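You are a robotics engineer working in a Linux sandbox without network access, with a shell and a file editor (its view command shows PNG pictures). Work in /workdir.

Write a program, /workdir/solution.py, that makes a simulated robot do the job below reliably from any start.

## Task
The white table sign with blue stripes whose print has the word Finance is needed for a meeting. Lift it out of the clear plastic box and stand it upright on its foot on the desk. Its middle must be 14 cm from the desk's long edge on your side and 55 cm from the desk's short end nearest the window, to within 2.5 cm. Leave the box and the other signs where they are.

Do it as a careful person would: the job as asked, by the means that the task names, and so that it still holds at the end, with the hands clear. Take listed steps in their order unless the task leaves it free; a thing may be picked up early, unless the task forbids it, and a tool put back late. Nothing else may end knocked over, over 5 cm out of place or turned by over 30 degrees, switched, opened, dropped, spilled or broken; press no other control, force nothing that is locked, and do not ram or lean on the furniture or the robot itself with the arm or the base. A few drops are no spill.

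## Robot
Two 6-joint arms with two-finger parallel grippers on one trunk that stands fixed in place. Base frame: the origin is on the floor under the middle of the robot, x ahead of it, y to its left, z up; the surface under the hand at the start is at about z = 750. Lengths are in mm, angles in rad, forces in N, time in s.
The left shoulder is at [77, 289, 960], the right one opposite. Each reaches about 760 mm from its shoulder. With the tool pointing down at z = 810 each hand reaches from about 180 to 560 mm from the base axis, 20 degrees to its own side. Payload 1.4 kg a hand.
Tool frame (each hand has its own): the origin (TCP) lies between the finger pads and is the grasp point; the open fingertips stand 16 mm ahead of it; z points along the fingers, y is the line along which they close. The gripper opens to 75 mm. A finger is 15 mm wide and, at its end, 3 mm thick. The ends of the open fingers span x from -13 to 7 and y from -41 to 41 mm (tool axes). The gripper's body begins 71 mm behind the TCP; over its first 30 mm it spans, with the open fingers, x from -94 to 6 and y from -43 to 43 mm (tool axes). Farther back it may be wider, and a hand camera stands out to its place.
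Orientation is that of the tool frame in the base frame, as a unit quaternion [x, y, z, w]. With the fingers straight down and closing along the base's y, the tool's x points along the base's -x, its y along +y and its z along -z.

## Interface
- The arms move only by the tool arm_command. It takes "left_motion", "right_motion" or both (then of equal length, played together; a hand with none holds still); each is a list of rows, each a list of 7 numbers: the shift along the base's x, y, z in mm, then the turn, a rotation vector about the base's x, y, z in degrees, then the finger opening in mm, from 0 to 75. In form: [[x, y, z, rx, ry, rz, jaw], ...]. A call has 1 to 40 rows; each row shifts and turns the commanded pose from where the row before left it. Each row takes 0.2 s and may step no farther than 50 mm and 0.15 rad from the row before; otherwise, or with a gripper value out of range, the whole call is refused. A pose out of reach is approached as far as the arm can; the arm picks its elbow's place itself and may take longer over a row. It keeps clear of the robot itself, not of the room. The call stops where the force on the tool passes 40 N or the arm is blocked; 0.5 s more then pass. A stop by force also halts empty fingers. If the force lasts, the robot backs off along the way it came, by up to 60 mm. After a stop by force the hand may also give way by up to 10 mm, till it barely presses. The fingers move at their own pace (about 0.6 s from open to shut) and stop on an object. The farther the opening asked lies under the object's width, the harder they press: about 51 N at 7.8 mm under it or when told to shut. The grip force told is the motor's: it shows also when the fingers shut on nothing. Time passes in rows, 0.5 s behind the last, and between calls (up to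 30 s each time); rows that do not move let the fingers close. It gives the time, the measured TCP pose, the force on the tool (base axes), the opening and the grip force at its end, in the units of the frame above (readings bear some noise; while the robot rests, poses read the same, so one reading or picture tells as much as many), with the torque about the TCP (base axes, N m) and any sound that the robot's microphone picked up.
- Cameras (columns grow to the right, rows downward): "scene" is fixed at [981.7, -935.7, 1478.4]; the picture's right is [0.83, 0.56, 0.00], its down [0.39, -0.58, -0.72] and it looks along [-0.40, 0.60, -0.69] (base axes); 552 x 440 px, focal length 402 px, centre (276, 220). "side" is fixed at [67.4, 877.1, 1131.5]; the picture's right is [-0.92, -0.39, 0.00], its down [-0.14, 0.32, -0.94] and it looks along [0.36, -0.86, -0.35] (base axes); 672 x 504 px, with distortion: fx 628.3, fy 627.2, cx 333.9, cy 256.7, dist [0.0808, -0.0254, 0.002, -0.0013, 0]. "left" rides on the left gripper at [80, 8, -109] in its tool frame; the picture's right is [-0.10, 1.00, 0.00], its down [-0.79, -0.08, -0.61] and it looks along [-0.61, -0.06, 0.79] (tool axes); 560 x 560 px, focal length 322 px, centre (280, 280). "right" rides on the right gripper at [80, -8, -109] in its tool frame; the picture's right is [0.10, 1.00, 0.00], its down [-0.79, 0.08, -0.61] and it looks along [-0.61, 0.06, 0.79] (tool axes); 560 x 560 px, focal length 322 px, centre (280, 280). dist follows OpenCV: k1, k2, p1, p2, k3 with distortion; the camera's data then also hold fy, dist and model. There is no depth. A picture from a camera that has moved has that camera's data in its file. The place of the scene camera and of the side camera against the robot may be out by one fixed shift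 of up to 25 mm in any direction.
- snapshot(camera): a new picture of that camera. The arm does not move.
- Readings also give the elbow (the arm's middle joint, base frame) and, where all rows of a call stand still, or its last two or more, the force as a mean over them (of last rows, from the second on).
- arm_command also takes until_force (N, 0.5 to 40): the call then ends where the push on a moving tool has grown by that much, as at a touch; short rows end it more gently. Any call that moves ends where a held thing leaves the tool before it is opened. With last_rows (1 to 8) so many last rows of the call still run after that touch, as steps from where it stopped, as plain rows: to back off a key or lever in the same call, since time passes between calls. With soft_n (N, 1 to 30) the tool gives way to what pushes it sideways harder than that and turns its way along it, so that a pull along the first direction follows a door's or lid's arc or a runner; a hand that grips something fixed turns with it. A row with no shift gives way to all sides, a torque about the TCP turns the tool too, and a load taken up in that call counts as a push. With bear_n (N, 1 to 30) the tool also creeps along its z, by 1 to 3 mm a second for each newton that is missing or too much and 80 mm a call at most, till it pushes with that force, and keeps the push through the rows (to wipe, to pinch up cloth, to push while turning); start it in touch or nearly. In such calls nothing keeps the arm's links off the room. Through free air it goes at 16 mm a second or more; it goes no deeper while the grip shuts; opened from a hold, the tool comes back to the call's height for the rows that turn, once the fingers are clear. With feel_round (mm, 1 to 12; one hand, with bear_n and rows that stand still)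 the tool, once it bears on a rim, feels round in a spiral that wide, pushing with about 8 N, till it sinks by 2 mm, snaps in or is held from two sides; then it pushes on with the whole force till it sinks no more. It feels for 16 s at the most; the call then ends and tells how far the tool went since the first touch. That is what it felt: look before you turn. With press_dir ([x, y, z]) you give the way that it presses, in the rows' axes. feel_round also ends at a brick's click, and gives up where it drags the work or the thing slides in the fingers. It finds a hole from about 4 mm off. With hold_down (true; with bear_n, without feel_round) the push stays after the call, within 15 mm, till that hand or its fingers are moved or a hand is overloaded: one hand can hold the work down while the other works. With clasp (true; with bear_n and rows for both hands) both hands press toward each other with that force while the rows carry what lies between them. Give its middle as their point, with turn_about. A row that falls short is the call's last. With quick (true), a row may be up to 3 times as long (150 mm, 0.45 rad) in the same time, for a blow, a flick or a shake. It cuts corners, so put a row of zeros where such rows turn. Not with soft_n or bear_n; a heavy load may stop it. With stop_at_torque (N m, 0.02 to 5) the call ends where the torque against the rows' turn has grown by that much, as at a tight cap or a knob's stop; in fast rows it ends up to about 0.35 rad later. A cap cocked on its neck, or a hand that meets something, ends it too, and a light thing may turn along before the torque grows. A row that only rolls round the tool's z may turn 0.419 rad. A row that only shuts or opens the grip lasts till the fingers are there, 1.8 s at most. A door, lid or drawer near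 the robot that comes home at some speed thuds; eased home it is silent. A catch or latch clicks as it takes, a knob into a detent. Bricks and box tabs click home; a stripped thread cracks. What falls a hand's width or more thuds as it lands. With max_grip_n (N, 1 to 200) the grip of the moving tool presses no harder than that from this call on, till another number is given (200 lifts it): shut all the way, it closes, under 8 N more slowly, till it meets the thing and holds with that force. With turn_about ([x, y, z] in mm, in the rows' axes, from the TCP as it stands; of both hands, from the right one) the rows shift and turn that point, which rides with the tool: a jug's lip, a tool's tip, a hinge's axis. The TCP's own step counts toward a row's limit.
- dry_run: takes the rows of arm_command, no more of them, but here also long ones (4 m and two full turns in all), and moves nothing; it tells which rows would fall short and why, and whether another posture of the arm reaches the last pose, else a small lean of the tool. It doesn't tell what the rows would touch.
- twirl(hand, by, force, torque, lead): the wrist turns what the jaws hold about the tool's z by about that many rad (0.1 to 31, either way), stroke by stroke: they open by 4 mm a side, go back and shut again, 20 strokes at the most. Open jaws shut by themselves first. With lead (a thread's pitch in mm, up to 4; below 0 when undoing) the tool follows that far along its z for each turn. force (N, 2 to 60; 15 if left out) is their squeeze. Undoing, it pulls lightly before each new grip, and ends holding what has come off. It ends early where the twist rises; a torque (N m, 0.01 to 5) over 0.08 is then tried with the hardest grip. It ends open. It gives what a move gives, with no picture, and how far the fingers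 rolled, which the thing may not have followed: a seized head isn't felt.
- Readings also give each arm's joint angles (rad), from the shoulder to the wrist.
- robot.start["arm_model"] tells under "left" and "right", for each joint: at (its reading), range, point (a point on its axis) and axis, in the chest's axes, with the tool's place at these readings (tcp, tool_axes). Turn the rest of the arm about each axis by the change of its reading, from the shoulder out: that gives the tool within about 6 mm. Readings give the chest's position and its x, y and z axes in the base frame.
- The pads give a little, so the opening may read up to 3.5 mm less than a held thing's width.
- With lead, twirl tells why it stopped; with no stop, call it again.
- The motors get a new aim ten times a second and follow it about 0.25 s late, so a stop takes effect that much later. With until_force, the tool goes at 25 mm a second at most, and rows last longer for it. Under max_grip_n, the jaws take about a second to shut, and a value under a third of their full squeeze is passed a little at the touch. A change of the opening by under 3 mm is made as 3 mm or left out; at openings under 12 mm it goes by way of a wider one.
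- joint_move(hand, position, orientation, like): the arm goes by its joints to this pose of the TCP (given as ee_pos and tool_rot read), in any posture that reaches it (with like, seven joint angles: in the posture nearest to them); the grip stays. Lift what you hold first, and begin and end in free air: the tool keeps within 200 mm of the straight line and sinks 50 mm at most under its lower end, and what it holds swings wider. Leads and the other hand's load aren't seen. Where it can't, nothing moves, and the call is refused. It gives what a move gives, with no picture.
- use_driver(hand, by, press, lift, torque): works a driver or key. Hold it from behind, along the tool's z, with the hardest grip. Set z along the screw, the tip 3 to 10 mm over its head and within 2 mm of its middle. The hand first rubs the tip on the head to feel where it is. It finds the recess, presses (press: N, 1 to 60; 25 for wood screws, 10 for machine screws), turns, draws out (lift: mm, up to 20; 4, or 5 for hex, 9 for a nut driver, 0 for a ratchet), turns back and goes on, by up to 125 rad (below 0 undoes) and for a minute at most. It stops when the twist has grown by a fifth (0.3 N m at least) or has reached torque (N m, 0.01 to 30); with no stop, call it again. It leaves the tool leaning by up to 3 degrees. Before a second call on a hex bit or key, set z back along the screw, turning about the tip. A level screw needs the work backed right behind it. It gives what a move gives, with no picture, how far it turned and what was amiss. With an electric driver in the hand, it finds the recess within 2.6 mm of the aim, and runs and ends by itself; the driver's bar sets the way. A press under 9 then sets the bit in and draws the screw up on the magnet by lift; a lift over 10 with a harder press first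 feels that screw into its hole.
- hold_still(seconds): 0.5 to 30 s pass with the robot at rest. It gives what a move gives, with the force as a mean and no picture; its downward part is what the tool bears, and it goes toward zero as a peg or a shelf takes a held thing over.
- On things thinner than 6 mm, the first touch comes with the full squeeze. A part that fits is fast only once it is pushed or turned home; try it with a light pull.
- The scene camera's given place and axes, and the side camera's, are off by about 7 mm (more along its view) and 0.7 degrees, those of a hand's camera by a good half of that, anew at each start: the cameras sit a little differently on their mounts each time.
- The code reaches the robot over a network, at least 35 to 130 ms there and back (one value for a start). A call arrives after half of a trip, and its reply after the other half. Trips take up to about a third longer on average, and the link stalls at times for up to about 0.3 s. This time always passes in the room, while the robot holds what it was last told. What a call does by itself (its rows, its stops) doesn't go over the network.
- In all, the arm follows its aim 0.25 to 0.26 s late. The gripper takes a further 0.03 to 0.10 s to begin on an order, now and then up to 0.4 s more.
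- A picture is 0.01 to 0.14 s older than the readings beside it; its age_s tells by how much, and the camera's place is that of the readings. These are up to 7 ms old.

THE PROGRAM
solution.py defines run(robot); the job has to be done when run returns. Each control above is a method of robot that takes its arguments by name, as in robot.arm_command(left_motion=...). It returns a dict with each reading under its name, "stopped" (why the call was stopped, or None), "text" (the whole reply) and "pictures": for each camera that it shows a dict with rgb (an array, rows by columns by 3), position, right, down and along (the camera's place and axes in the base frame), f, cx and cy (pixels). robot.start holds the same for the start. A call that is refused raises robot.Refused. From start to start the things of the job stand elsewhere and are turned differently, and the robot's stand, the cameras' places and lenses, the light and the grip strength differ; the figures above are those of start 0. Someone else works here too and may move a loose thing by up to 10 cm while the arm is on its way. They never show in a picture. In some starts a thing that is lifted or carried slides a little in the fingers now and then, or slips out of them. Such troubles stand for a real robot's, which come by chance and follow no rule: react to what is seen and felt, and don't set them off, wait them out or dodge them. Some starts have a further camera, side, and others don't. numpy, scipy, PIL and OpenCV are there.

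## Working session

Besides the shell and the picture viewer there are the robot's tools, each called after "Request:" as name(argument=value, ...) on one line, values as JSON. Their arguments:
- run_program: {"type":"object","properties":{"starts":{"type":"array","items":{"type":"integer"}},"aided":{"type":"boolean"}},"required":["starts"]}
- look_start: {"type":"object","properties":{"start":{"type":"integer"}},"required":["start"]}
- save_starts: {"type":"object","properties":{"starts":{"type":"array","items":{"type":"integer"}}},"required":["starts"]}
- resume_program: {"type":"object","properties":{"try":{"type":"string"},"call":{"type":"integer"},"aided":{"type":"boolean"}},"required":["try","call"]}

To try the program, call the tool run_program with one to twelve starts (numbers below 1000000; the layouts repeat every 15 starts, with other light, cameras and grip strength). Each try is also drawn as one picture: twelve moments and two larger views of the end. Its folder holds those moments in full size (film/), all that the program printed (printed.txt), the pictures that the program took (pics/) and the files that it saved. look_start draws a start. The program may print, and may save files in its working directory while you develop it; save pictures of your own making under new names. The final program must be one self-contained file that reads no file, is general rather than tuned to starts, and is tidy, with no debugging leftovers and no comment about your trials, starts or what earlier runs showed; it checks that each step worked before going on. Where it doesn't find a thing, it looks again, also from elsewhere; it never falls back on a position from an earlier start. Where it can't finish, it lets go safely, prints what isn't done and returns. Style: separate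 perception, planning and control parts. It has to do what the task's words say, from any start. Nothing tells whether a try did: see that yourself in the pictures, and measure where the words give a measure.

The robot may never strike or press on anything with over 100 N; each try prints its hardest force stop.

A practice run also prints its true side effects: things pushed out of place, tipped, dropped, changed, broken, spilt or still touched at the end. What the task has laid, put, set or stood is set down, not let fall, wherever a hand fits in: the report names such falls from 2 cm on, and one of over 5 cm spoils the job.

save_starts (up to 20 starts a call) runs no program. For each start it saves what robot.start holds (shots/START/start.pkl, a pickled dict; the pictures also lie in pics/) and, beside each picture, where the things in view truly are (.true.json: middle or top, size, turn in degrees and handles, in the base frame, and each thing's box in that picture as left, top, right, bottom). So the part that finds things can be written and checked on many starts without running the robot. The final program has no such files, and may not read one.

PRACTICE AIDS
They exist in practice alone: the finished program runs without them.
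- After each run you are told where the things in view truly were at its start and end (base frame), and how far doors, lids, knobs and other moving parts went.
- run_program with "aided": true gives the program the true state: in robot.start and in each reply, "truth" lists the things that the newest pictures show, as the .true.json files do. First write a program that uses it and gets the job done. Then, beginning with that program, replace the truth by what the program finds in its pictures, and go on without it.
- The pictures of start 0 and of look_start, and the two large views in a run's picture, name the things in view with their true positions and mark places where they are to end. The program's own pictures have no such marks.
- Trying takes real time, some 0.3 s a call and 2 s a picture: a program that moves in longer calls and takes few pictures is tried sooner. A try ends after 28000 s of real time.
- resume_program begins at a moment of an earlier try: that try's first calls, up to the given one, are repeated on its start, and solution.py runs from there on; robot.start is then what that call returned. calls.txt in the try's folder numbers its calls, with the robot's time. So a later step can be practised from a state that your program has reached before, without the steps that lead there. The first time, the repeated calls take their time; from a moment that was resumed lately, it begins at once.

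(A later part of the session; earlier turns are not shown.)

```bash
cd /workdir; cat src/b_signs.py
```

```text
# ============================================================================================
# Perception
# ============================================================================================

class View:
    """A hand's picture with its camera and the hand's pose, and the colour measures that the detectors share."""

    def __init__(self, picture, hand):
        self.hand = hand
        self.rgb = picture["rgb"].astype(np.float32)
        axes = np.column_stack([picture["right"], picture["down"], picture["along"]])
        self.camera = Pose(np.array(picture["position"], float), Rotation.from_matrix(axes).as_matrix())
        f = picture["f"]
        self.K = np.array([[f, 0, picture["cx"] - 0.5], [0, f, picture["cy"] - 0.5], [0, 0, 1.0]])
        self.grey = self.rgb.mean(axis=2)
        red, green, blue = np.log(cv2.GaussianBlur(self.rgb, (0, 0), 0.8) + 10).transpose(2, 0, 1)
        self.violet = 0.7 * blue + 0.3 * red - green
        self.warm = red - blue

    def project(self, points, camera=None):
        local = (camera or self.camera).inverse().apply(points) @ self.K.T
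        return local[..., :2] / np.maximum(local[..., 2:], 1e-6)

    def rays(self, pixels, camera=None):
        pixels = np.asarray(pixels, float)
        local = np.concatenate([pixels, np.ones(pixels.shape[:-1] + (1,))], axis=-1) @ np.linalg.inv(self.K).T
        return local @ (camera or self.camera).R.T

    def on_level(self, pixels, z, camera=None):
        """Where the pixels' rays meet the horizontal plane at z."""
        origin, rays = (camera or self.camera).p, self.rays(pixels, camera)
        return origin + rays * (z - origin[2]) / np.minimum(rays[..., 2:], -1e-6)

    def shows(self, pixels):
        """Which pixels lie in the picture and beside the hand's own shut fingers."""
        across, down = np.moveaxis((pixels - self.K[:2, 2]) / self.K[0, 0], -1, 0)
        inside = np.all((pixels >= 2) & (pixels <= np.array(self.grey.shape[::-1]) - 3), axis=-1)
        return inside & (down < np.minimum(1.2 * np.abs(across) - 0.22, 0.3))

    @staticmethod
    def sample(image, pixels):
        return map_coordinates(image, np.moveaxis(pixels[..., ::-1], -1, 0), order=1, mode="nearest")


# ---- Signs. A sign's pose is its card's: x along the print, y up the card, z out of its face.

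TOP_STRIPE, BOTTOM_STRIPE = 15.5, 8.5
CARD_CORNERS = np.array([[-1, 1, 0], [1, 1, 0], [1, -1, 0], [-1, -1, 0]]) * [CARD_W / 2, CARD_H / 2, 0]
SIGN_CORNERS = np.array([[x, y, z] for x in (-SIGN_LENGTH / 2, SIGN_LENGTH / 2) for y, z in (
    (ABOVE_CARD_MIDDLE, 0), (-BELOW_CARD_MIDDLE, -FOOT_WIDTH / 2), (-BELOW_CARD_MIDDLE, FOOT_WIDTH / 2))])

WANTED_PRINT, WANTED_WORD = "Finance (Accounts) Group", "Finance"
LETTER_WIDTHS = {" ": 278, "i": 278, "(": 333, ")": 333, "t": 333, "r": 389, "a": 556, "c": 556,
                 "e": 556, "s": 556, "A": 722, "G": 778}  # thousandths of the type size; others 611
TYPE_SIZE, BASELINE = 13.75, 56.2


def draw_card(margin, scale=8):
    """The wanted card's stripes and ink as two coverage maps of 1 mm a pixel, and the word's box."""
    size = (int(CARD_H + 2 * margin) * scale, int(CARD_W + 2 * margin) * scale)
    stripes, ink = np.zeros(size, np.uint8), np.zeros(size, np.uint8)

    def at(x, y):
        return int((x + margin) * scale), int((y + margin) * scale)

    for top, bottom in ((0, TOP_STRIPE), (CARD_H - BOTTOM_STRIPE, CARD_H)):
        (x0, y0), (x1, y1) = at(0, top), at(CARD_W, bottom)
        stripes[y0:y1, x0:x1] = 255
    cv2.circle(ink, at(17.9, 29.9), int(8.3 * scale), 200, int(1.5 * scale))
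    cv2.line(ink, at(18, 25.7), at(18, 33.7), 200, int(1.6 * scale))
    widths = np.array([LETTER_WIDTHS.get(letter, 611) for letter in WANTED_PRINT]) * TYPE_SIZE / 1000
    lefts = (CARD_W - widths.sum()) / 2 + np.concatenate([[0], np.cumsum(widths)])
    font_scale, stroke = 0.385 * scale, int(1.9 * scale)
    for letter, left, width in zip(WANTED_PRINT, lefts, widths):
        glyph = np.zeros((24 * scale, 24 * scale), np.uint8)
        cv2.putText(glyph, letter, (4 * scale, int(15.2 * scale)), cv2.FONT_HERSHEY_SIMPLEX, font_scale, 255, stroke)
        columns = np.flatnonzero(glyph.any(axis=0))
        if len(columns):
            (x0, y0), (x1, _) = at(left + 0.7, BASELINE - 16), at(left + width - 0.6, 0)
            glyph = cv2.resize(glyph[:, columns[0]:columns[-1] + 1], (x1 - x0, 24 * scale))
            ink[y0:y0 + 24 * scale, x0:x1] |= glyph
    maps = [cv2.resize(m, None, fx=1 / scale, fy=1 / scale, interpolation=cv2.INTER_AREA).astype(np.float32) / 255
            for m in (stripes, ink)]
    rows = slice(int(margin + BASELINE - 12), int(margin + BASELINE + 4))
    word = rows, slice(int(margin + lefts[0] - 2), int(margin + lefts[len(WANTED_WORD)] + 3))
    line = rows, slice(int(margin + lefts[0] - 2), int(margin + lefts[-1] + 2))
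    return maps[0], maps[1], word, line


def stand_at(point, heading):
    """A level frame. A sign's stand is its frame under the middle of the foot: x along the sign, z up its plate."""
    return Pose(np.array(point, float), turn(heading * UP))


def tipped(angle):
    """The stand of a sign that is tipped over an edge of its foot, toward y for an angle above 0."""
    return stand_at([0, 0, 0], 0).turned([-angle, 0, 0], about=np.array([0, np.sign(angle) * FOOT_WIDTH / 2, 0]))


CARD_ON_STAND = Pose(BELOW_CARD_MIDDLE * UP, np.array([[1.0, 0, 0], [0, 0, -1], [0, 1, 0]]))
LYING_ANGLE = np.pi / 2 + np.arctan2(FOOT_WIDTH / 2, SIGN_HEIGHT)
STANDING, LYING = tipped(0), tipped(LYING_ANGLE)


def facing(camera, card):
    """Both faces bear the same print: this gives the one that the camera sees."""
    return card if card.R[:, 2] @ (camera.p - card.p) > 0 else Pose(card.p, card.R * [-1, 1, -1])


@dataclass
class Sign:
    pose: Pose
    view: View
    match: float     # how well the stripes and the white field fit, 0 to 1
    reads: float     # how well the print agrees with the wanted one, -1 to 1
    visible: float   # the share of the card that nothing hides

    @property
    def wanted(self):
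        return self.reads > 0.56 and self.match > 0.65 and self.visible > 0.65 and self.area > 2500

    @property
    def standing(self):
        return self.lean < 0.25 and (self.match > 0.76 or self.wanted)

    @property
    def lying(self):
        return angle_between(self.pose.R[2], (LYING @ CARD_ON_STAND).R[2]) < 0.25 and self.match > 0.65 and self.reads > 0.45

    @property
    def at_desk_level(self):
        height = 12 + (BELOW_CARD_MIDDLE - 12) * max(0.0, self.pose.R[2, 1])
        return abs(self.pose.p[2] - DESK_Z - height) < 15 + 0.12 * np.linalg.norm(self.pose.p - self.view.camera.p)

    @property
    def merit(self):
        return self.match + 0.3 * self.reads + 0.2 * self.visible

    @property
    def lean(self):
        return angle_between(self.pose.R[:, 1], UP)

    @property
    def pixels(self):
        return self.view.project(self.pose.apply(CARD_CORNERS))

    @property
    def area(self):
        return cv2.contourArea(self.pixels.astype(np.float32))


class SignFinder:
    """Finds table signs by their stripes and fits the drawn card to the picture for a full pose."""

    MARGIN = 8
    LEVELS = ((3, 6, 6, 0.45), (2, 3, 6, 0.55), (1, 1.5, 4, 0.55), (1, 0.8, 4, 0.5))  # step, blur, rounds, match

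    def __init__(self):
        self.stripes, self.ink, self.word, self.line = draw_card(self.MARGIN)
        self.card = np.zeros_like(self.stripes)
        self.card[self.MARGIN:-self.MARGIN, self.MARGIN:-self.MARGIN] = 1
        self.white = 1 - np.maximum(self.stripes, self.ink)

    def find(self, view, expected=None):
        """All signs in the view that stand or lie on the desk, beginning with a card that is expected."""
        signs = [] if expected is None else [self.follow(view, [expected])]
        signs = [sign for sign in signs if sign is not None]
        for pose in self._drafts(view, self._guesses(view))[:24]:
            if not any(self._covers(sign, pose) and sign.match > 0.85 and (sign.standing or sign.wanted) for sign in signs):
                signs += [sign for sign in [self._fit(view, pose)] if sign is not None and sign.at_desk_level]
        signs.sort(key=lambda sign: -sign.merit)
        return [sign for k, sign in enumerate(signs) if not any(self._covers(s, sign.pose) for s in signs[:k])]

    def follow(self, view, guesses):
        """The best fit near the guessed poses of one card, or None."""
        fits = [self._fit(view, pose) for pose in self._drafts(view, guesses)[:4]]
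        return max((sign for sign in fits if sign is not None), key=lambda sign: sign.merit, default=None)

    def _drafts(self, view, guesses):
        drafts = [self._slide(view, facing(view.camera, guess)) for guess in guesses]
        return [pose for _, pose in sorted(filter(None, drafts), key=lambda draft: -draft[0])]

    @staticmethod
    def _covers(sign, pose):
        middle = sign.view.project(pose.p)
        return cv2.pointPolygonTest(sign.pixels.astype(np.float32), tuple(map(float, middle)), False) >= 0

    @staticmethod
    def _stripe_ends(view):
        found = []
        for threshold in (0.4, 0.28, 0.19, 0.13, 0.08):
            count, labels, stats, _ = cv2.connectedComponentsWithStats((view.violet > threshold).astype(np.uint8))
            for k in np.flatnonzero(stats[1:, cv2.CC_STAT_AREA] > 30) + 1:
                x, y, w, h, area = stats[k]
                points = np.argwhere(labels[y:y + h, x:x + w] == k)[:, ::-1] + [x, y]
                middle = points.mean(axis=0)
                spread, axes = np.linalg.eigh(np.cov(points.T))
                along = (points - middle) @ axes[:, 1]
                if np.ptp(along) < 25 or spread[1] < 12 * spread[0] or area < 0.4 * np.ptp(along) * np.sqrt(12 * spread[0]):
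                    continue
                ends = middle + np.outer(np.percentile(along, [1, 99]), axes[:, 1])
                if not any(min(np.abs(ends - e).max(), np.abs(ends[::-1] - e).max()) < 5 for e in found):
                    found.append(ends)
        return sorted(found, key=lambda e: -np.linalg.norm(e[1] - e[0]))[:16]

    def _guesses(self, view):
        """Poses of standing and of lying signs that would put a stripe where one is seen."""
        for ends in self._stripe_ends(view):
            if view.rays(ends)[:, 2].max() > -0.05:
                continue
            slope = view.on_level(ends, view.camera.p[2] - 1) - view.camera.p
            full_length_z = view.camera.p[2] - CARD_W / np.linalg.norm(slope[1] - slope[0])
            along = unit(slope[1] - slope[0])
            for roll, stripe_z in ((0, 100), (LYING_ANGLE, 5), (-LYING_ANGLE, 5)):
                up = turn(along * roll) @ UP
                axes = np.column_stack([along, up, np.cross(along, up)])
                heights = [DESK_Z + stripe_z]
                if DESK_Z - 80 < full_length_z < view.camera.p[2] - 60:
                    heights.append(full_length_z)
                for z in heights:
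                    middle = view.on_level(ends, z).mean(axis=0)
                    if np.linalg.norm(middle - view.camera.p) < 1500:
                        yield Pose(middle - up * (CARD_H - TOP_STRIPE) / 2, axes)

    @staticmethod
    def _homography(view, pose):
        local = view.camera.inverse() @ pose
        return view.K @ np.column_stack([local.R[:, 0], local.R[:, 1], local.p])

    def _rectify(self, view, pose, step, extra=0):
        """Violet, grey and in-picture maps of the card's plane, and the map from their pixels to mm."""
        rows, columns = (int(round((n + 2 * extra) / step)) for n in self.card.shape)
        grid = np.array([[step, 0, -step * (columns - 1) / 2], [0, -step, step * (rows - 1) / 2], [0, 0, 1]])
        warp = self._homography(view, pose) @ grid
        flags = cv2.INTER_LINEAR | cv2.WARP_INVERSE_MAP
        maps = [cv2.warpPerspective(m, warp, (columns, rows), flags=flags, borderMode=cv2.BORDER_CONSTANT, borderValue=v)
                for m, v in ((view.violet, 0), (view.grey, -1e4))]
        inside = (maps[1] >= 0).astype(np.float32)
        return maps[0], maps[1] * inside, inside, grid

    @staticmethod
    def _in_sight(view, pose):
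        depth = view.camera.inverse().apply(pose.apply(CARD_CORNERS))[:, 2]
        return depth.min() > 40 and pose.R[:, 2] @ unit(view.camera.p - pose.p) > 0.1

    def _slide(self, view, pose, step=4, reach=92):
        """Shifts a guess in its own plane to where the stripes fit best."""
        if not self._in_sight(view, pose):
            return None
        violet, grey, _, _ = self._rectify(view, pose, step, reach)
        size = tuple(int(round(n / step)) for n in self.card.shape[::-1])
        stripes, white = (cv2.GaussianBlur(cv2.resize(m, size, interpolation=cv2.INTER_AREA), (0, 0), 1)
                          for m in (self.stripes, self.white))
        score = 0.7 * cv2.matchTemplate(cv2.GaussianBlur(np.clip(violet, 0.05, 0.5), (0, 0), 1), stripes, cv2.TM_CCOEFF_NORMED)
        grey = np.maximum(grey, 0.6 * np.percentile(grey, 90))
        score += 0.3 * cv2.matchTemplate(grey, white[2:-2, 2:-2], cv2.TM_CCOEFF_NORMED)[2:-2, 2:-2]
        _, best, _, (column, row) = cv2.minMaxLoc(score)
        shift = np.array([column - (score.shape[1] - 1) / 2, (score.shape[0] - 1) / 2 - row, 0]) * step
        return (best, pose.shifted(pose.R @ shift)) if best > 0.25 else None

    @staticmethod
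    def _contrast(image, weight, blur, window):
        """The image, blurred, less its local mean and over its local spread: free of light and haze."""
        def mean(values, sigma):
            return cv2.GaussianBlur(values * weight, (0, 0), sigma) / (cv2.GaussianBlur(weight, (0, 0), sigma) + 1e-3)

        def wide_mean(values):
            box = (int(window * 3) | 1,) * 2
            return cv2.blur(cv2.blur(values * weight, box), box) / (cv2.blur(cv2.blur(weight, box), box) + 1e-3)

        image = mean(image, blur)
        image -= wide_mean(image)
        power = wide_mean(image * image)
        return image / np.sqrt(power + 0.1 * power.mean() + 1e-9)

    def _compare(self, view, pose, step, blur):
        """The picture and the model as (seen, drawn, weight) for the stripes and for the brightness."""
        violet, grey, inside, grid = self._rectify(view, pose, step)
        stripes, white, card = (cv2.resize(m, grey.shape[::-1], interpolation=cv2.INTER_AREA)
                                for m in (self.stripes, self.white, self.card))
        paper = np.percentile(grey[white * card > 0.9], 75)
        dark = ((grey < 0.45 * paper) & (violet < 0.22) & (card > 0)).astype(np.uint8)
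        kernel = np.ones((int(6 / step) | 1,) * 2, np.uint8)
        free = inside * (1 - cv2.dilate(cv2.morphologyEx(dark, cv2.MORPH_OPEN, kernel), kernel))
        corners = view.project(pose.apply(CARD_CORNERS))
        width = np.linalg.norm(corners[1] + corners[2] - corners[0] - corners[3]) / 2
        height = cv2.contourArea(corners.astype(np.float32)) / width
        soft = np.minimum(0.8 * np.array([CARD_W / width, CARD_H / max(height, 1)]), 6) / step
        stripes, white = (cv2.GaussianBlur(m, (0, 0), sigmaX=soft[0], sigmaY=soft[1]) for m in (stripes, white))
        core = (cv2.GaussianBlur(card, (0, 0), sigmaX=soft[0], sigmaY=soft[1]) > 0.95) * free
        layers = [(self._contrast(seen, weight, blur / step, 14 / step),
                   self._contrast(drawn, weight, blur / step, 14 / step), weight)
                  for seen, drawn, weight in ((np.maximum(violet, 0), stripes, free), (grey, white, core))]
        return layers, grid, float((free * card).sum() / card.sum())

    def _fit(self, view, start):
        """Fits from coarse to fine. With an end of the card hidden, only the print tells its length."""
        sign, layers = self._descend(view, start, start, self.LEVELS)
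        if sign is not None and sign.reads < 0.7:
            pose = self._by_print(view, sign.pose, *layers[1])
            other, _ = self._descend(view, pose, start, self.LEVELS[2:]) if pose else (None, None)
            if other is not None and other.reads > 0.55 and other.merit > sign.merit:
                return other
        return sign

    def _descend(self, view, pose, start, levels):
        """Gauss-Newton on the card's pose; a weak pull keeps it near the attitude it started with."""
        for step, blur, rounds, needed in levels:
            for _ in range(rounds):
                if not self._in_sight(view, pose):
                    return None, None
                layers, grid, visible = self._compare(view, pose, step, blur)
                if visible < 0.35:
                    return None, None
                change = self._correction(view, pose, start, layers, grid, step, blur)
                pose = pose.turned(change[3:]).shifted(change[:3])
                if np.abs(change * [1, 1, 1, 100, 100, 100]).max() < 0.1 * blur:
                    break
            match = min(self._agreement(*layer) for layer in layers)
            if match < needed:
                return None, None
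        seen, drawn, weight = layers[1]
        reads = [self._agreement(self._letters(seen[box], weight[box]), self._letters(drawn[box], weight[box]), weight[box])
                 for box in (self.word, self.line) if weight[box].mean() > 0.3]
        return Sign(pose, view, match, float(np.mean(reads)) if reads else 0.0, visible), layers

    def _by_print(self, view, pose, seen, drawn, weight, reach=45):
        """The pose that the best shift and stretch of the line of print give, if that fits at all."""
        rows = self.line[0]
        seen = np.pad(self._letters(seen[rows], weight[rows]) * weight[rows], ((0, 0), (reach, reach)))
        drawn = self._letters(cv2.GaussianBlur(self.white, (0, 0), 1.2)[rows], np.ones_like(weight[rows]))
        drawn[:, :self.line[1].start] = drawn[:, self.line[1].stop:] = 0
        fits = []
        for stretch in np.exp(np.arange(-0.2, 0.21, 0.01)):
            warp = np.array([[stretch, 0, (1 - stretch) * (drawn.shape[1] - 1) / 2], [0, 1, 0]])
            scores = cv2.matchTemplate(seen, cv2.warpAffine(drawn, warp, drawn.shape[::-1]), cv2.TM_CCORR_NORMED)[0]
            fits.append((scores.max(), stretch, scores.argmax() - reach))
        score, stretch, shift = max(fits)
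        if score < 0.3:
            return None
        pixels = view.project(pose.apply(CARD_CORNERS * [stretch, 1, 1] + [shift, 0, 0]))

        def moved(change):
            return pose.turned(change[3:]).shifted(change[:3])

        return moved(least_squares(lambda change: (view.project(moved(change).apply(CARD_CORNERS)) - pixels).ravel(),
                                   np.zeros(6), method="lm").x)

    def _correction(self, view, pose, start, layers, grid, step, blur):
        base = self._homography(view, pose) @ grid
        rows, columns = np.indices(layers[0][0].shape, dtype=np.float32)
        points = np.stack([columns, rows, np.ones_like(rows)]).reshape(3, -1)
        flows = []
        for change in np.diag([1, 1, 1, 0.01, 0.01, 0.01]):
            moved = self._homography(view, pose.turned(change[3:]).shifted(change[:3])) @ grid
            d = (np.linalg.solve(base, moved - base) / change.sum()).astype(np.float32) @ points
            flows.append(d[:2] - points[:2] * d[2])
        flows = np.array(flows)
        normal = np.diag([0, 0, 0, 1, 1, 1]) / 0.15 ** 2
        gradient = normal @ np.concatenate([np.zeros(3), rotvec(pose.R @ start.R.T)])
        for seen, drawn, weight in layers:
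            down, across = np.gradient((seen + drawn) / 2)
            jacobian = flows[:, 0] * across.ravel() + flows[:, 1] * down.ravel()
            error = (seen - drawn).ravel()
            trust = weight.ravel() / (1 + error ** 2) * (step / blur) ** 2 * 0.3
            normal = normal + (jacobian * trust) @ jacobian.T
            gradient = gradient + (jacobian * trust) @ error
        return -np.linalg.solve(normal + 1e-4 * np.eye(6), gradient)

    @staticmethod
    def _agreement(seen, drawn, weight):
        a, b = (m - (m * weight).sum() / (weight.sum() + 1e-6) for m in (seen, drawn))
        return float((a * b * weight).sum() / np.sqrt((a * a * weight).sum() * (b * b * weight).sum() + 1e-9))

    @staticmethod
    def _letters(line, weight):
        """A line of print without what all lines of print share."""
        return line - cv2.blur(line * weight, (31, 1)) / (cv2.blur(weight, (31, 1)) + 1e-3)
```

```bash
cd /workdir; cat src/c_desk.py src/d_box.py
```

```text
# ---- The desk. Its frame lies at the near corner by the window, which is on the robot's right:
# x leads inward from the long edge (border 0), y inward from the short end (border 1).

def colour_steps(view):
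    """Pixels where warm wood gives way to something cooler, and the way toward the wood."""
    tint = cv2.GaussianBlur(view.rgb[..., 0] - view.rgb[..., 2], (0, 0), 1.3) * 1000 / np.median(view.grey[:200])
    across, down = (cv2.Sobel(tint, cv2.CV_32F, *order) for order in ((1, 0), (0, 1)))
    rows, columns = np.nonzero(cv2.Canny(across.astype(np.int16), down.astype(np.int16), 50, 100, L2gradient=True))
    pixels = np.column_stack([columns, rows]).astype(float)
    inward = np.column_stack([across[rows, columns], down[rows, columns]])
    inward /= np.linalg.norm(inward, axis=1, keepdims=True)
    inner, outer = (view.sample(view.warm, pixels + reach * inward) for reach in (5, -9))
    keep = (inner - outer > 0.1) & view.shows(pixels)
    return pixels[keep], inward[keep]


def straight_runs(pixels, count=4):
    """The longest straight rows among the pixels, each as its two ends."""
    random = np.random.default_rng(0)
    for _ in range(count):
        if len(pixels) < 50:
            return
        first, second = pixels[random.integers(len(pixels), size=(2, 300))]
        normals = (second - first)[:, ::-1] * [1, -1]
        normals /= np.linalg.norm(normals, axis=1, keepdims=True) + 1e-9
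        near = np.abs(normals @ pixels.T - (normals * first).sum(axis=1, keepdims=True)) < 1.2
        members = near[np.argmax(near.sum(axis=1) * normals.any(axis=1))]
        for _ in range(3):
            middle = pixels[members].mean(axis=0)
            along, normal = np.linalg.svd(pixels[members] - middle, full_matrices=False)[2]
            members = np.abs((pixels - middle) @ normal) < 1.3
        if members.sum() < 50:
            return
        yield middle + np.outer(np.percentile((pixels[members] - middle) @ along, [8, 92]), along)
        pixels = pixels[~members]


def ends_the_desk(view, ends, border):
    """Whether there is wood all along the inner side of this line and none beyond it."""
    first, second = view.on_level(ends, DESK_Z)
    inward = unit(np.cross(UP, second - first))
    inward *= np.sign(inward[border])

    def warmth(distances, overhang):
        along = first + np.outer(np.linspace(-overhang, 1 + overhang, 30), second - first)
        pixels = view.project(along + np.multiply.outer(distances, inward)[:, None]).reshape(-1, 2)
        return view.sample(view.warm, pixels[view.shows(pixels)])

    inner, outer = warmth(np.arange(15, 100, 10), 0), warmth(-np.arange(15, 260, 10), 0.3)
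    if min(len(inner), len(outer)) < 30:
        return False
    between = np.median(inner) - 0.1
    return np.mean(outer > between) < 0.15 and np.mean(inner > between) > 0.7 and np.median(inner) > 0.05


def top_edge(view, runs, border):
    """The board's side shows as a narrow band: of the lines next to the longest, take the inner one."""
    first, second = view.on_level(runs[0], DESK_Z)
    inward = unit(np.cross(UP, second - first))
    depths = [(view.on_level(ends, DESK_Z) - first) @ inward * np.sign(inward[border]) for ends in runs]
    return runs[np.argmax([depth.mean() if depth.max() < 14 and np.ptp(depth) < 4 else -1 for depth in depths])]


def desk_borders(view):
    """The desk's borders in this view, as (view, border, two pixels on it)."""
    pixels, inward = colour_steps(view)
    points = view.on_level(pixels, DESK_Z)
    along = view.on_level(pixels + inward[:, ::-1] * [1, -1], DESK_Z) - points
    onto = view.on_level(pixels + inward, DESK_Z) - points
    near = np.linalg.norm(points - view.camera.p, axis=1) < 1000
    for border in (0, 1):
        runs_along = np.abs(along[:, border]) < 0.6 * np.abs(along[:, 1 - border])
        faces_inward = np.cross(along, onto)[:, 2] * along[:, 1 - border] * (2 * border - 1) > 0
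        runs = [ends for ends in straight_runs(pixels[near & runs_along & faces_inward]) if ends_the_desk(view, ends, border)]
        if runs:
            yield view, border, top_edge(view, runs, border)


class Survey:
    """Measures the desk and the signs on it from pictures between which only an arm's base turned.

    A hand's camera lies degrees away from where it is read, but in one posture that error stays.
    It is found together with the scene: the desk's borders are straight and square, and signs of
    known size stand or lie on it. Besides this shared error, each picture has a small one of its own.
    """

    SHARED_SPREAD = np.array([20, 20, 6, 0.06, 0.06, 0.06])
    OWN_SPREAD = np.array([0.003, 0.003, 0.003, 0.005])

    def __init__(self, pivot):
        self.pivot = pivot
        self.views, self.borders, self.sightings, self.rests = [], [], [], []
        self.corner, self.shared = np.zeros(3), np.zeros(6)
        self.own, self.stands = np.zeros((0, 4)), np.zeros((0, 4))
        self.knows_desk = False

    @property
    def desk(self):
        return stand_at([*self.corner[:2], DESK_Z], self.corner[2])

    @property
    def goal(self):
        return self.desk.apply([FROM_EDGE, FROM_END, 0])

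    def add(self, views, signs, borders=()):
        """Takes in views between which nothing has moved, with their standing or lying signs and desk borders."""
        first = len(self.stands)
        self.views += views
        self.own = np.vstack([self.own, np.zeros((len(views), 4))])
        for sign in signs:
            card, rest = self.locate(sign), LYING if sign.lying else STANDING
            place = card @ (rest @ CARD_ON_STAND).inverse()
            same = [k for k in range(first, len(self.stands)) if self.rests[k] is rest and apart(self.stands[k, :3], place.p) < 90]
            self.sightings.append((sign, same[0] if same else len(self.stands)))
            if not same:
                self.stands = np.vstack([self.stands, [*place.p[:2], 0, place.heading]])
                self.rests.append(rest)
        self.borders += borders
        self._adjust()
        return self

    def camera(self, view):
        """Where the view's camera truly was. Straight ahead of its base, the hand is where it is read."""
        own = self.own[self.views.index(view)]
        ahead = min((self._azimuth(other) for other in self.views), key=abs)
        link = turn(self._azimuth(view) * UP)
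        shift = link @ self.shared[:3] - turn(ahead * UP) @ self.shared[:3] * [1, 1, 0]
        camera = view.camera.turned(link @ (self.shared[3:] + own[:3]), about=view.hand.p).shifted(shift)
        return camera.turned(own[3] * UP, about=self.pivot)

    def correction(self, view):
        """The motion that takes what is measured in this view to where it truly is."""
        return self.camera(view) @ view.camera.inverse()

    def locate(self, sign):
        return self.correction(sign.view) @ sign.pose

    def stand_of(self, sign):
        """The adjusted stand of a sign that was taken in."""
        return self._stand(next(index for seen, index in self.sightings if seen is sign))

    def all_stands(self):
        return [self._stand(index) for index in range(len(self.stands))]

    def _azimuth(self, view):
        return azimuth_of(view.hand.p - self.pivot)

    def _stand(self, index):
        x, y, rise, heading = self.stands[index]
        return stand_at([x, y, DESK_Z + rise], heading) @ self.rests[index]

    def _border_errors(self, view, camera, border, ends):
        """Pixels from the seen line to the modelled one."""
        desk = self.desk
        normal = camera.R.T @ unit(np.cross(desk.p - camera.p, desk.R[:, 1 - border]))
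        return view.rays(ends, Pose(np.zeros(3), np.eye(3))) @ normal * view.K[0, 0] / np.linalg.norm(normal[:2])

    def _errors(self, values, borders, scale):
        self.corner, self.shared, own, stands = np.split(values, np.cumsum([3, 6, self.own.size]))
        self.own, self.stands = own.reshape(-1, 4), stands.reshape(-1, 4)
        cameras = {view: self.camera(view) for view in self.views}
        groups = [self._border_errors(view, cameras[view], border, ends) / 0.7 for view, border, ends in borders]
        for sign, index in self.sightings:
            camera = cameras[sign.view]
            card = facing(camera, self._stand(index) @ CARD_ON_STAND)
            groups.append((sign.view.project(card.apply(CARD_CORNERS), camera) - sign.pixels).ravel())
        misfits = [np.mean(group ** 2) / scale ** 2 + 1e-9 for group in groups]
        errors = [group * np.sqrt(np.log1p(misfit) / misfit) for group, misfit in zip(groups, misfits)]
        priors = [self.shared / self.SHARED_SPREAD, (self.own / self.OWN_SPREAD).ravel(), self.stands[:, 2] / 2, self.corner / 1e4]
        return np.concatenate(errors + priors)

    def _likely_borders(self):
        """The border lines that most views agree on, and the corner where they meet."""
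        likely, corner = [], np.zeros(3)
        for border in (0, 1):
            lines = [line for line in self.borders if line[1] == border]
            marks = np.array([view.on_level(ends, DESK_Z, self.camera(view))[:, border].mean() for view, _, ends in lines])
            if lines:
                corner[border] = max(np.sort(marks), key=lambda mark: np.sum(np.abs(marks - mark) < 60))
                likely += [line for line, mark in zip(lines, marks) if abs(mark - corner[border]) < 80]
        return likely, corner

    def _adjust(self):
        """Least squares in which an observation counts ever less the worse it fits as a whole."""
        borders, corner = self._likely_borders()
        values = np.concatenate([self.corner if self.knows_desk else corner, self.shared, self.own.ravel(), self.stands.ravel()])
        for scale in (4, 1.5) if self.knows_desk else (20, 4, 1.5):
            values = least_squares(self._errors, values, args=(borders, scale), x_scale="jac", ftol=1e-3, max_nfev=12).x
        self._errors(values, borders, 1)
        agreed = [border for view, border, ends in borders
                  if np.abs(self._border_errors(view, self.camera(view), border, ends)).max() < 3]
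        self.knows_desk = agreed.count(0) >= 2 and agreed.count(1) >= 2


# ---- The box. Its frame lies on the desk under its middle, with y along its length.

def rim_distance(points):
    """How far points, given in the box's frame, lie outside the middle line of its rim, seen from above."""
    beyond = np.abs(points[..., :2]) - [BOX_WIDTH / 2 - BOX_CORNER, BOX_LENGTH / 2 - BOX_CORNER]
    return np.linalg.norm(np.maximum(beyond, 0), axis=-1) + np.minimum(beyond.max(axis=-1), 0) - BOX_CORNER


def find_box(survey, near, reach, least_score, step=3):
    """The box within reach of a point, or None. Its clear rim shows as a cool band over the wood."""
    def plane(cells):
        return np.moveaxis(np.mgrid[-cells:cells + 1, -cells:cells + 1, 0:1][..., 0], 0, -1) * float(step)

    around, outline = plane(81 + reach // step), plane(81)
    points = around + [near[0], near[1], DESK_Z + BOX_HEIGHT - 4]
    coolness, shown = 0, 0
    for view in survey.views:
        pixels = view.project(points, survey.camera(view))
        warm = view.sample(view.warm, pixels)
        band = cv2.GaussianBlur(warm, (0, 0), RIM_WIDTH / step) - cv2.GaussianBlur(warm, (0, 0), 3 / step)
        coolness, shown = coolness + np.clip(band / 0.03, -1, 1) * view.shows(pixels), shown + view.shows(pixels)
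    coolness = (coolness / np.maximum(shown, 1)).astype(np.float32)
    fits = []
    for heading in np.radians(np.arange(-90, 90, 2)):
        rim = np.exp(-0.5 * (rim_distance(outline @ turn(heading * UP)) / (0.3 * RIM_WIDTH)) ** 2).astype(np.float32)
        _, score, _, (column, row) = cv2.minMaxLoc(cv2.matchTemplate(coolness, rim / rim.sum(), cv2.TM_CCORR))
        fits.append((score, heading, row, column))
    score, heading, row, column = max(fits)
    return stand_at([*points[row + 81, column + 81, :2], DESK_Z], heading) if score > least_score else None
```

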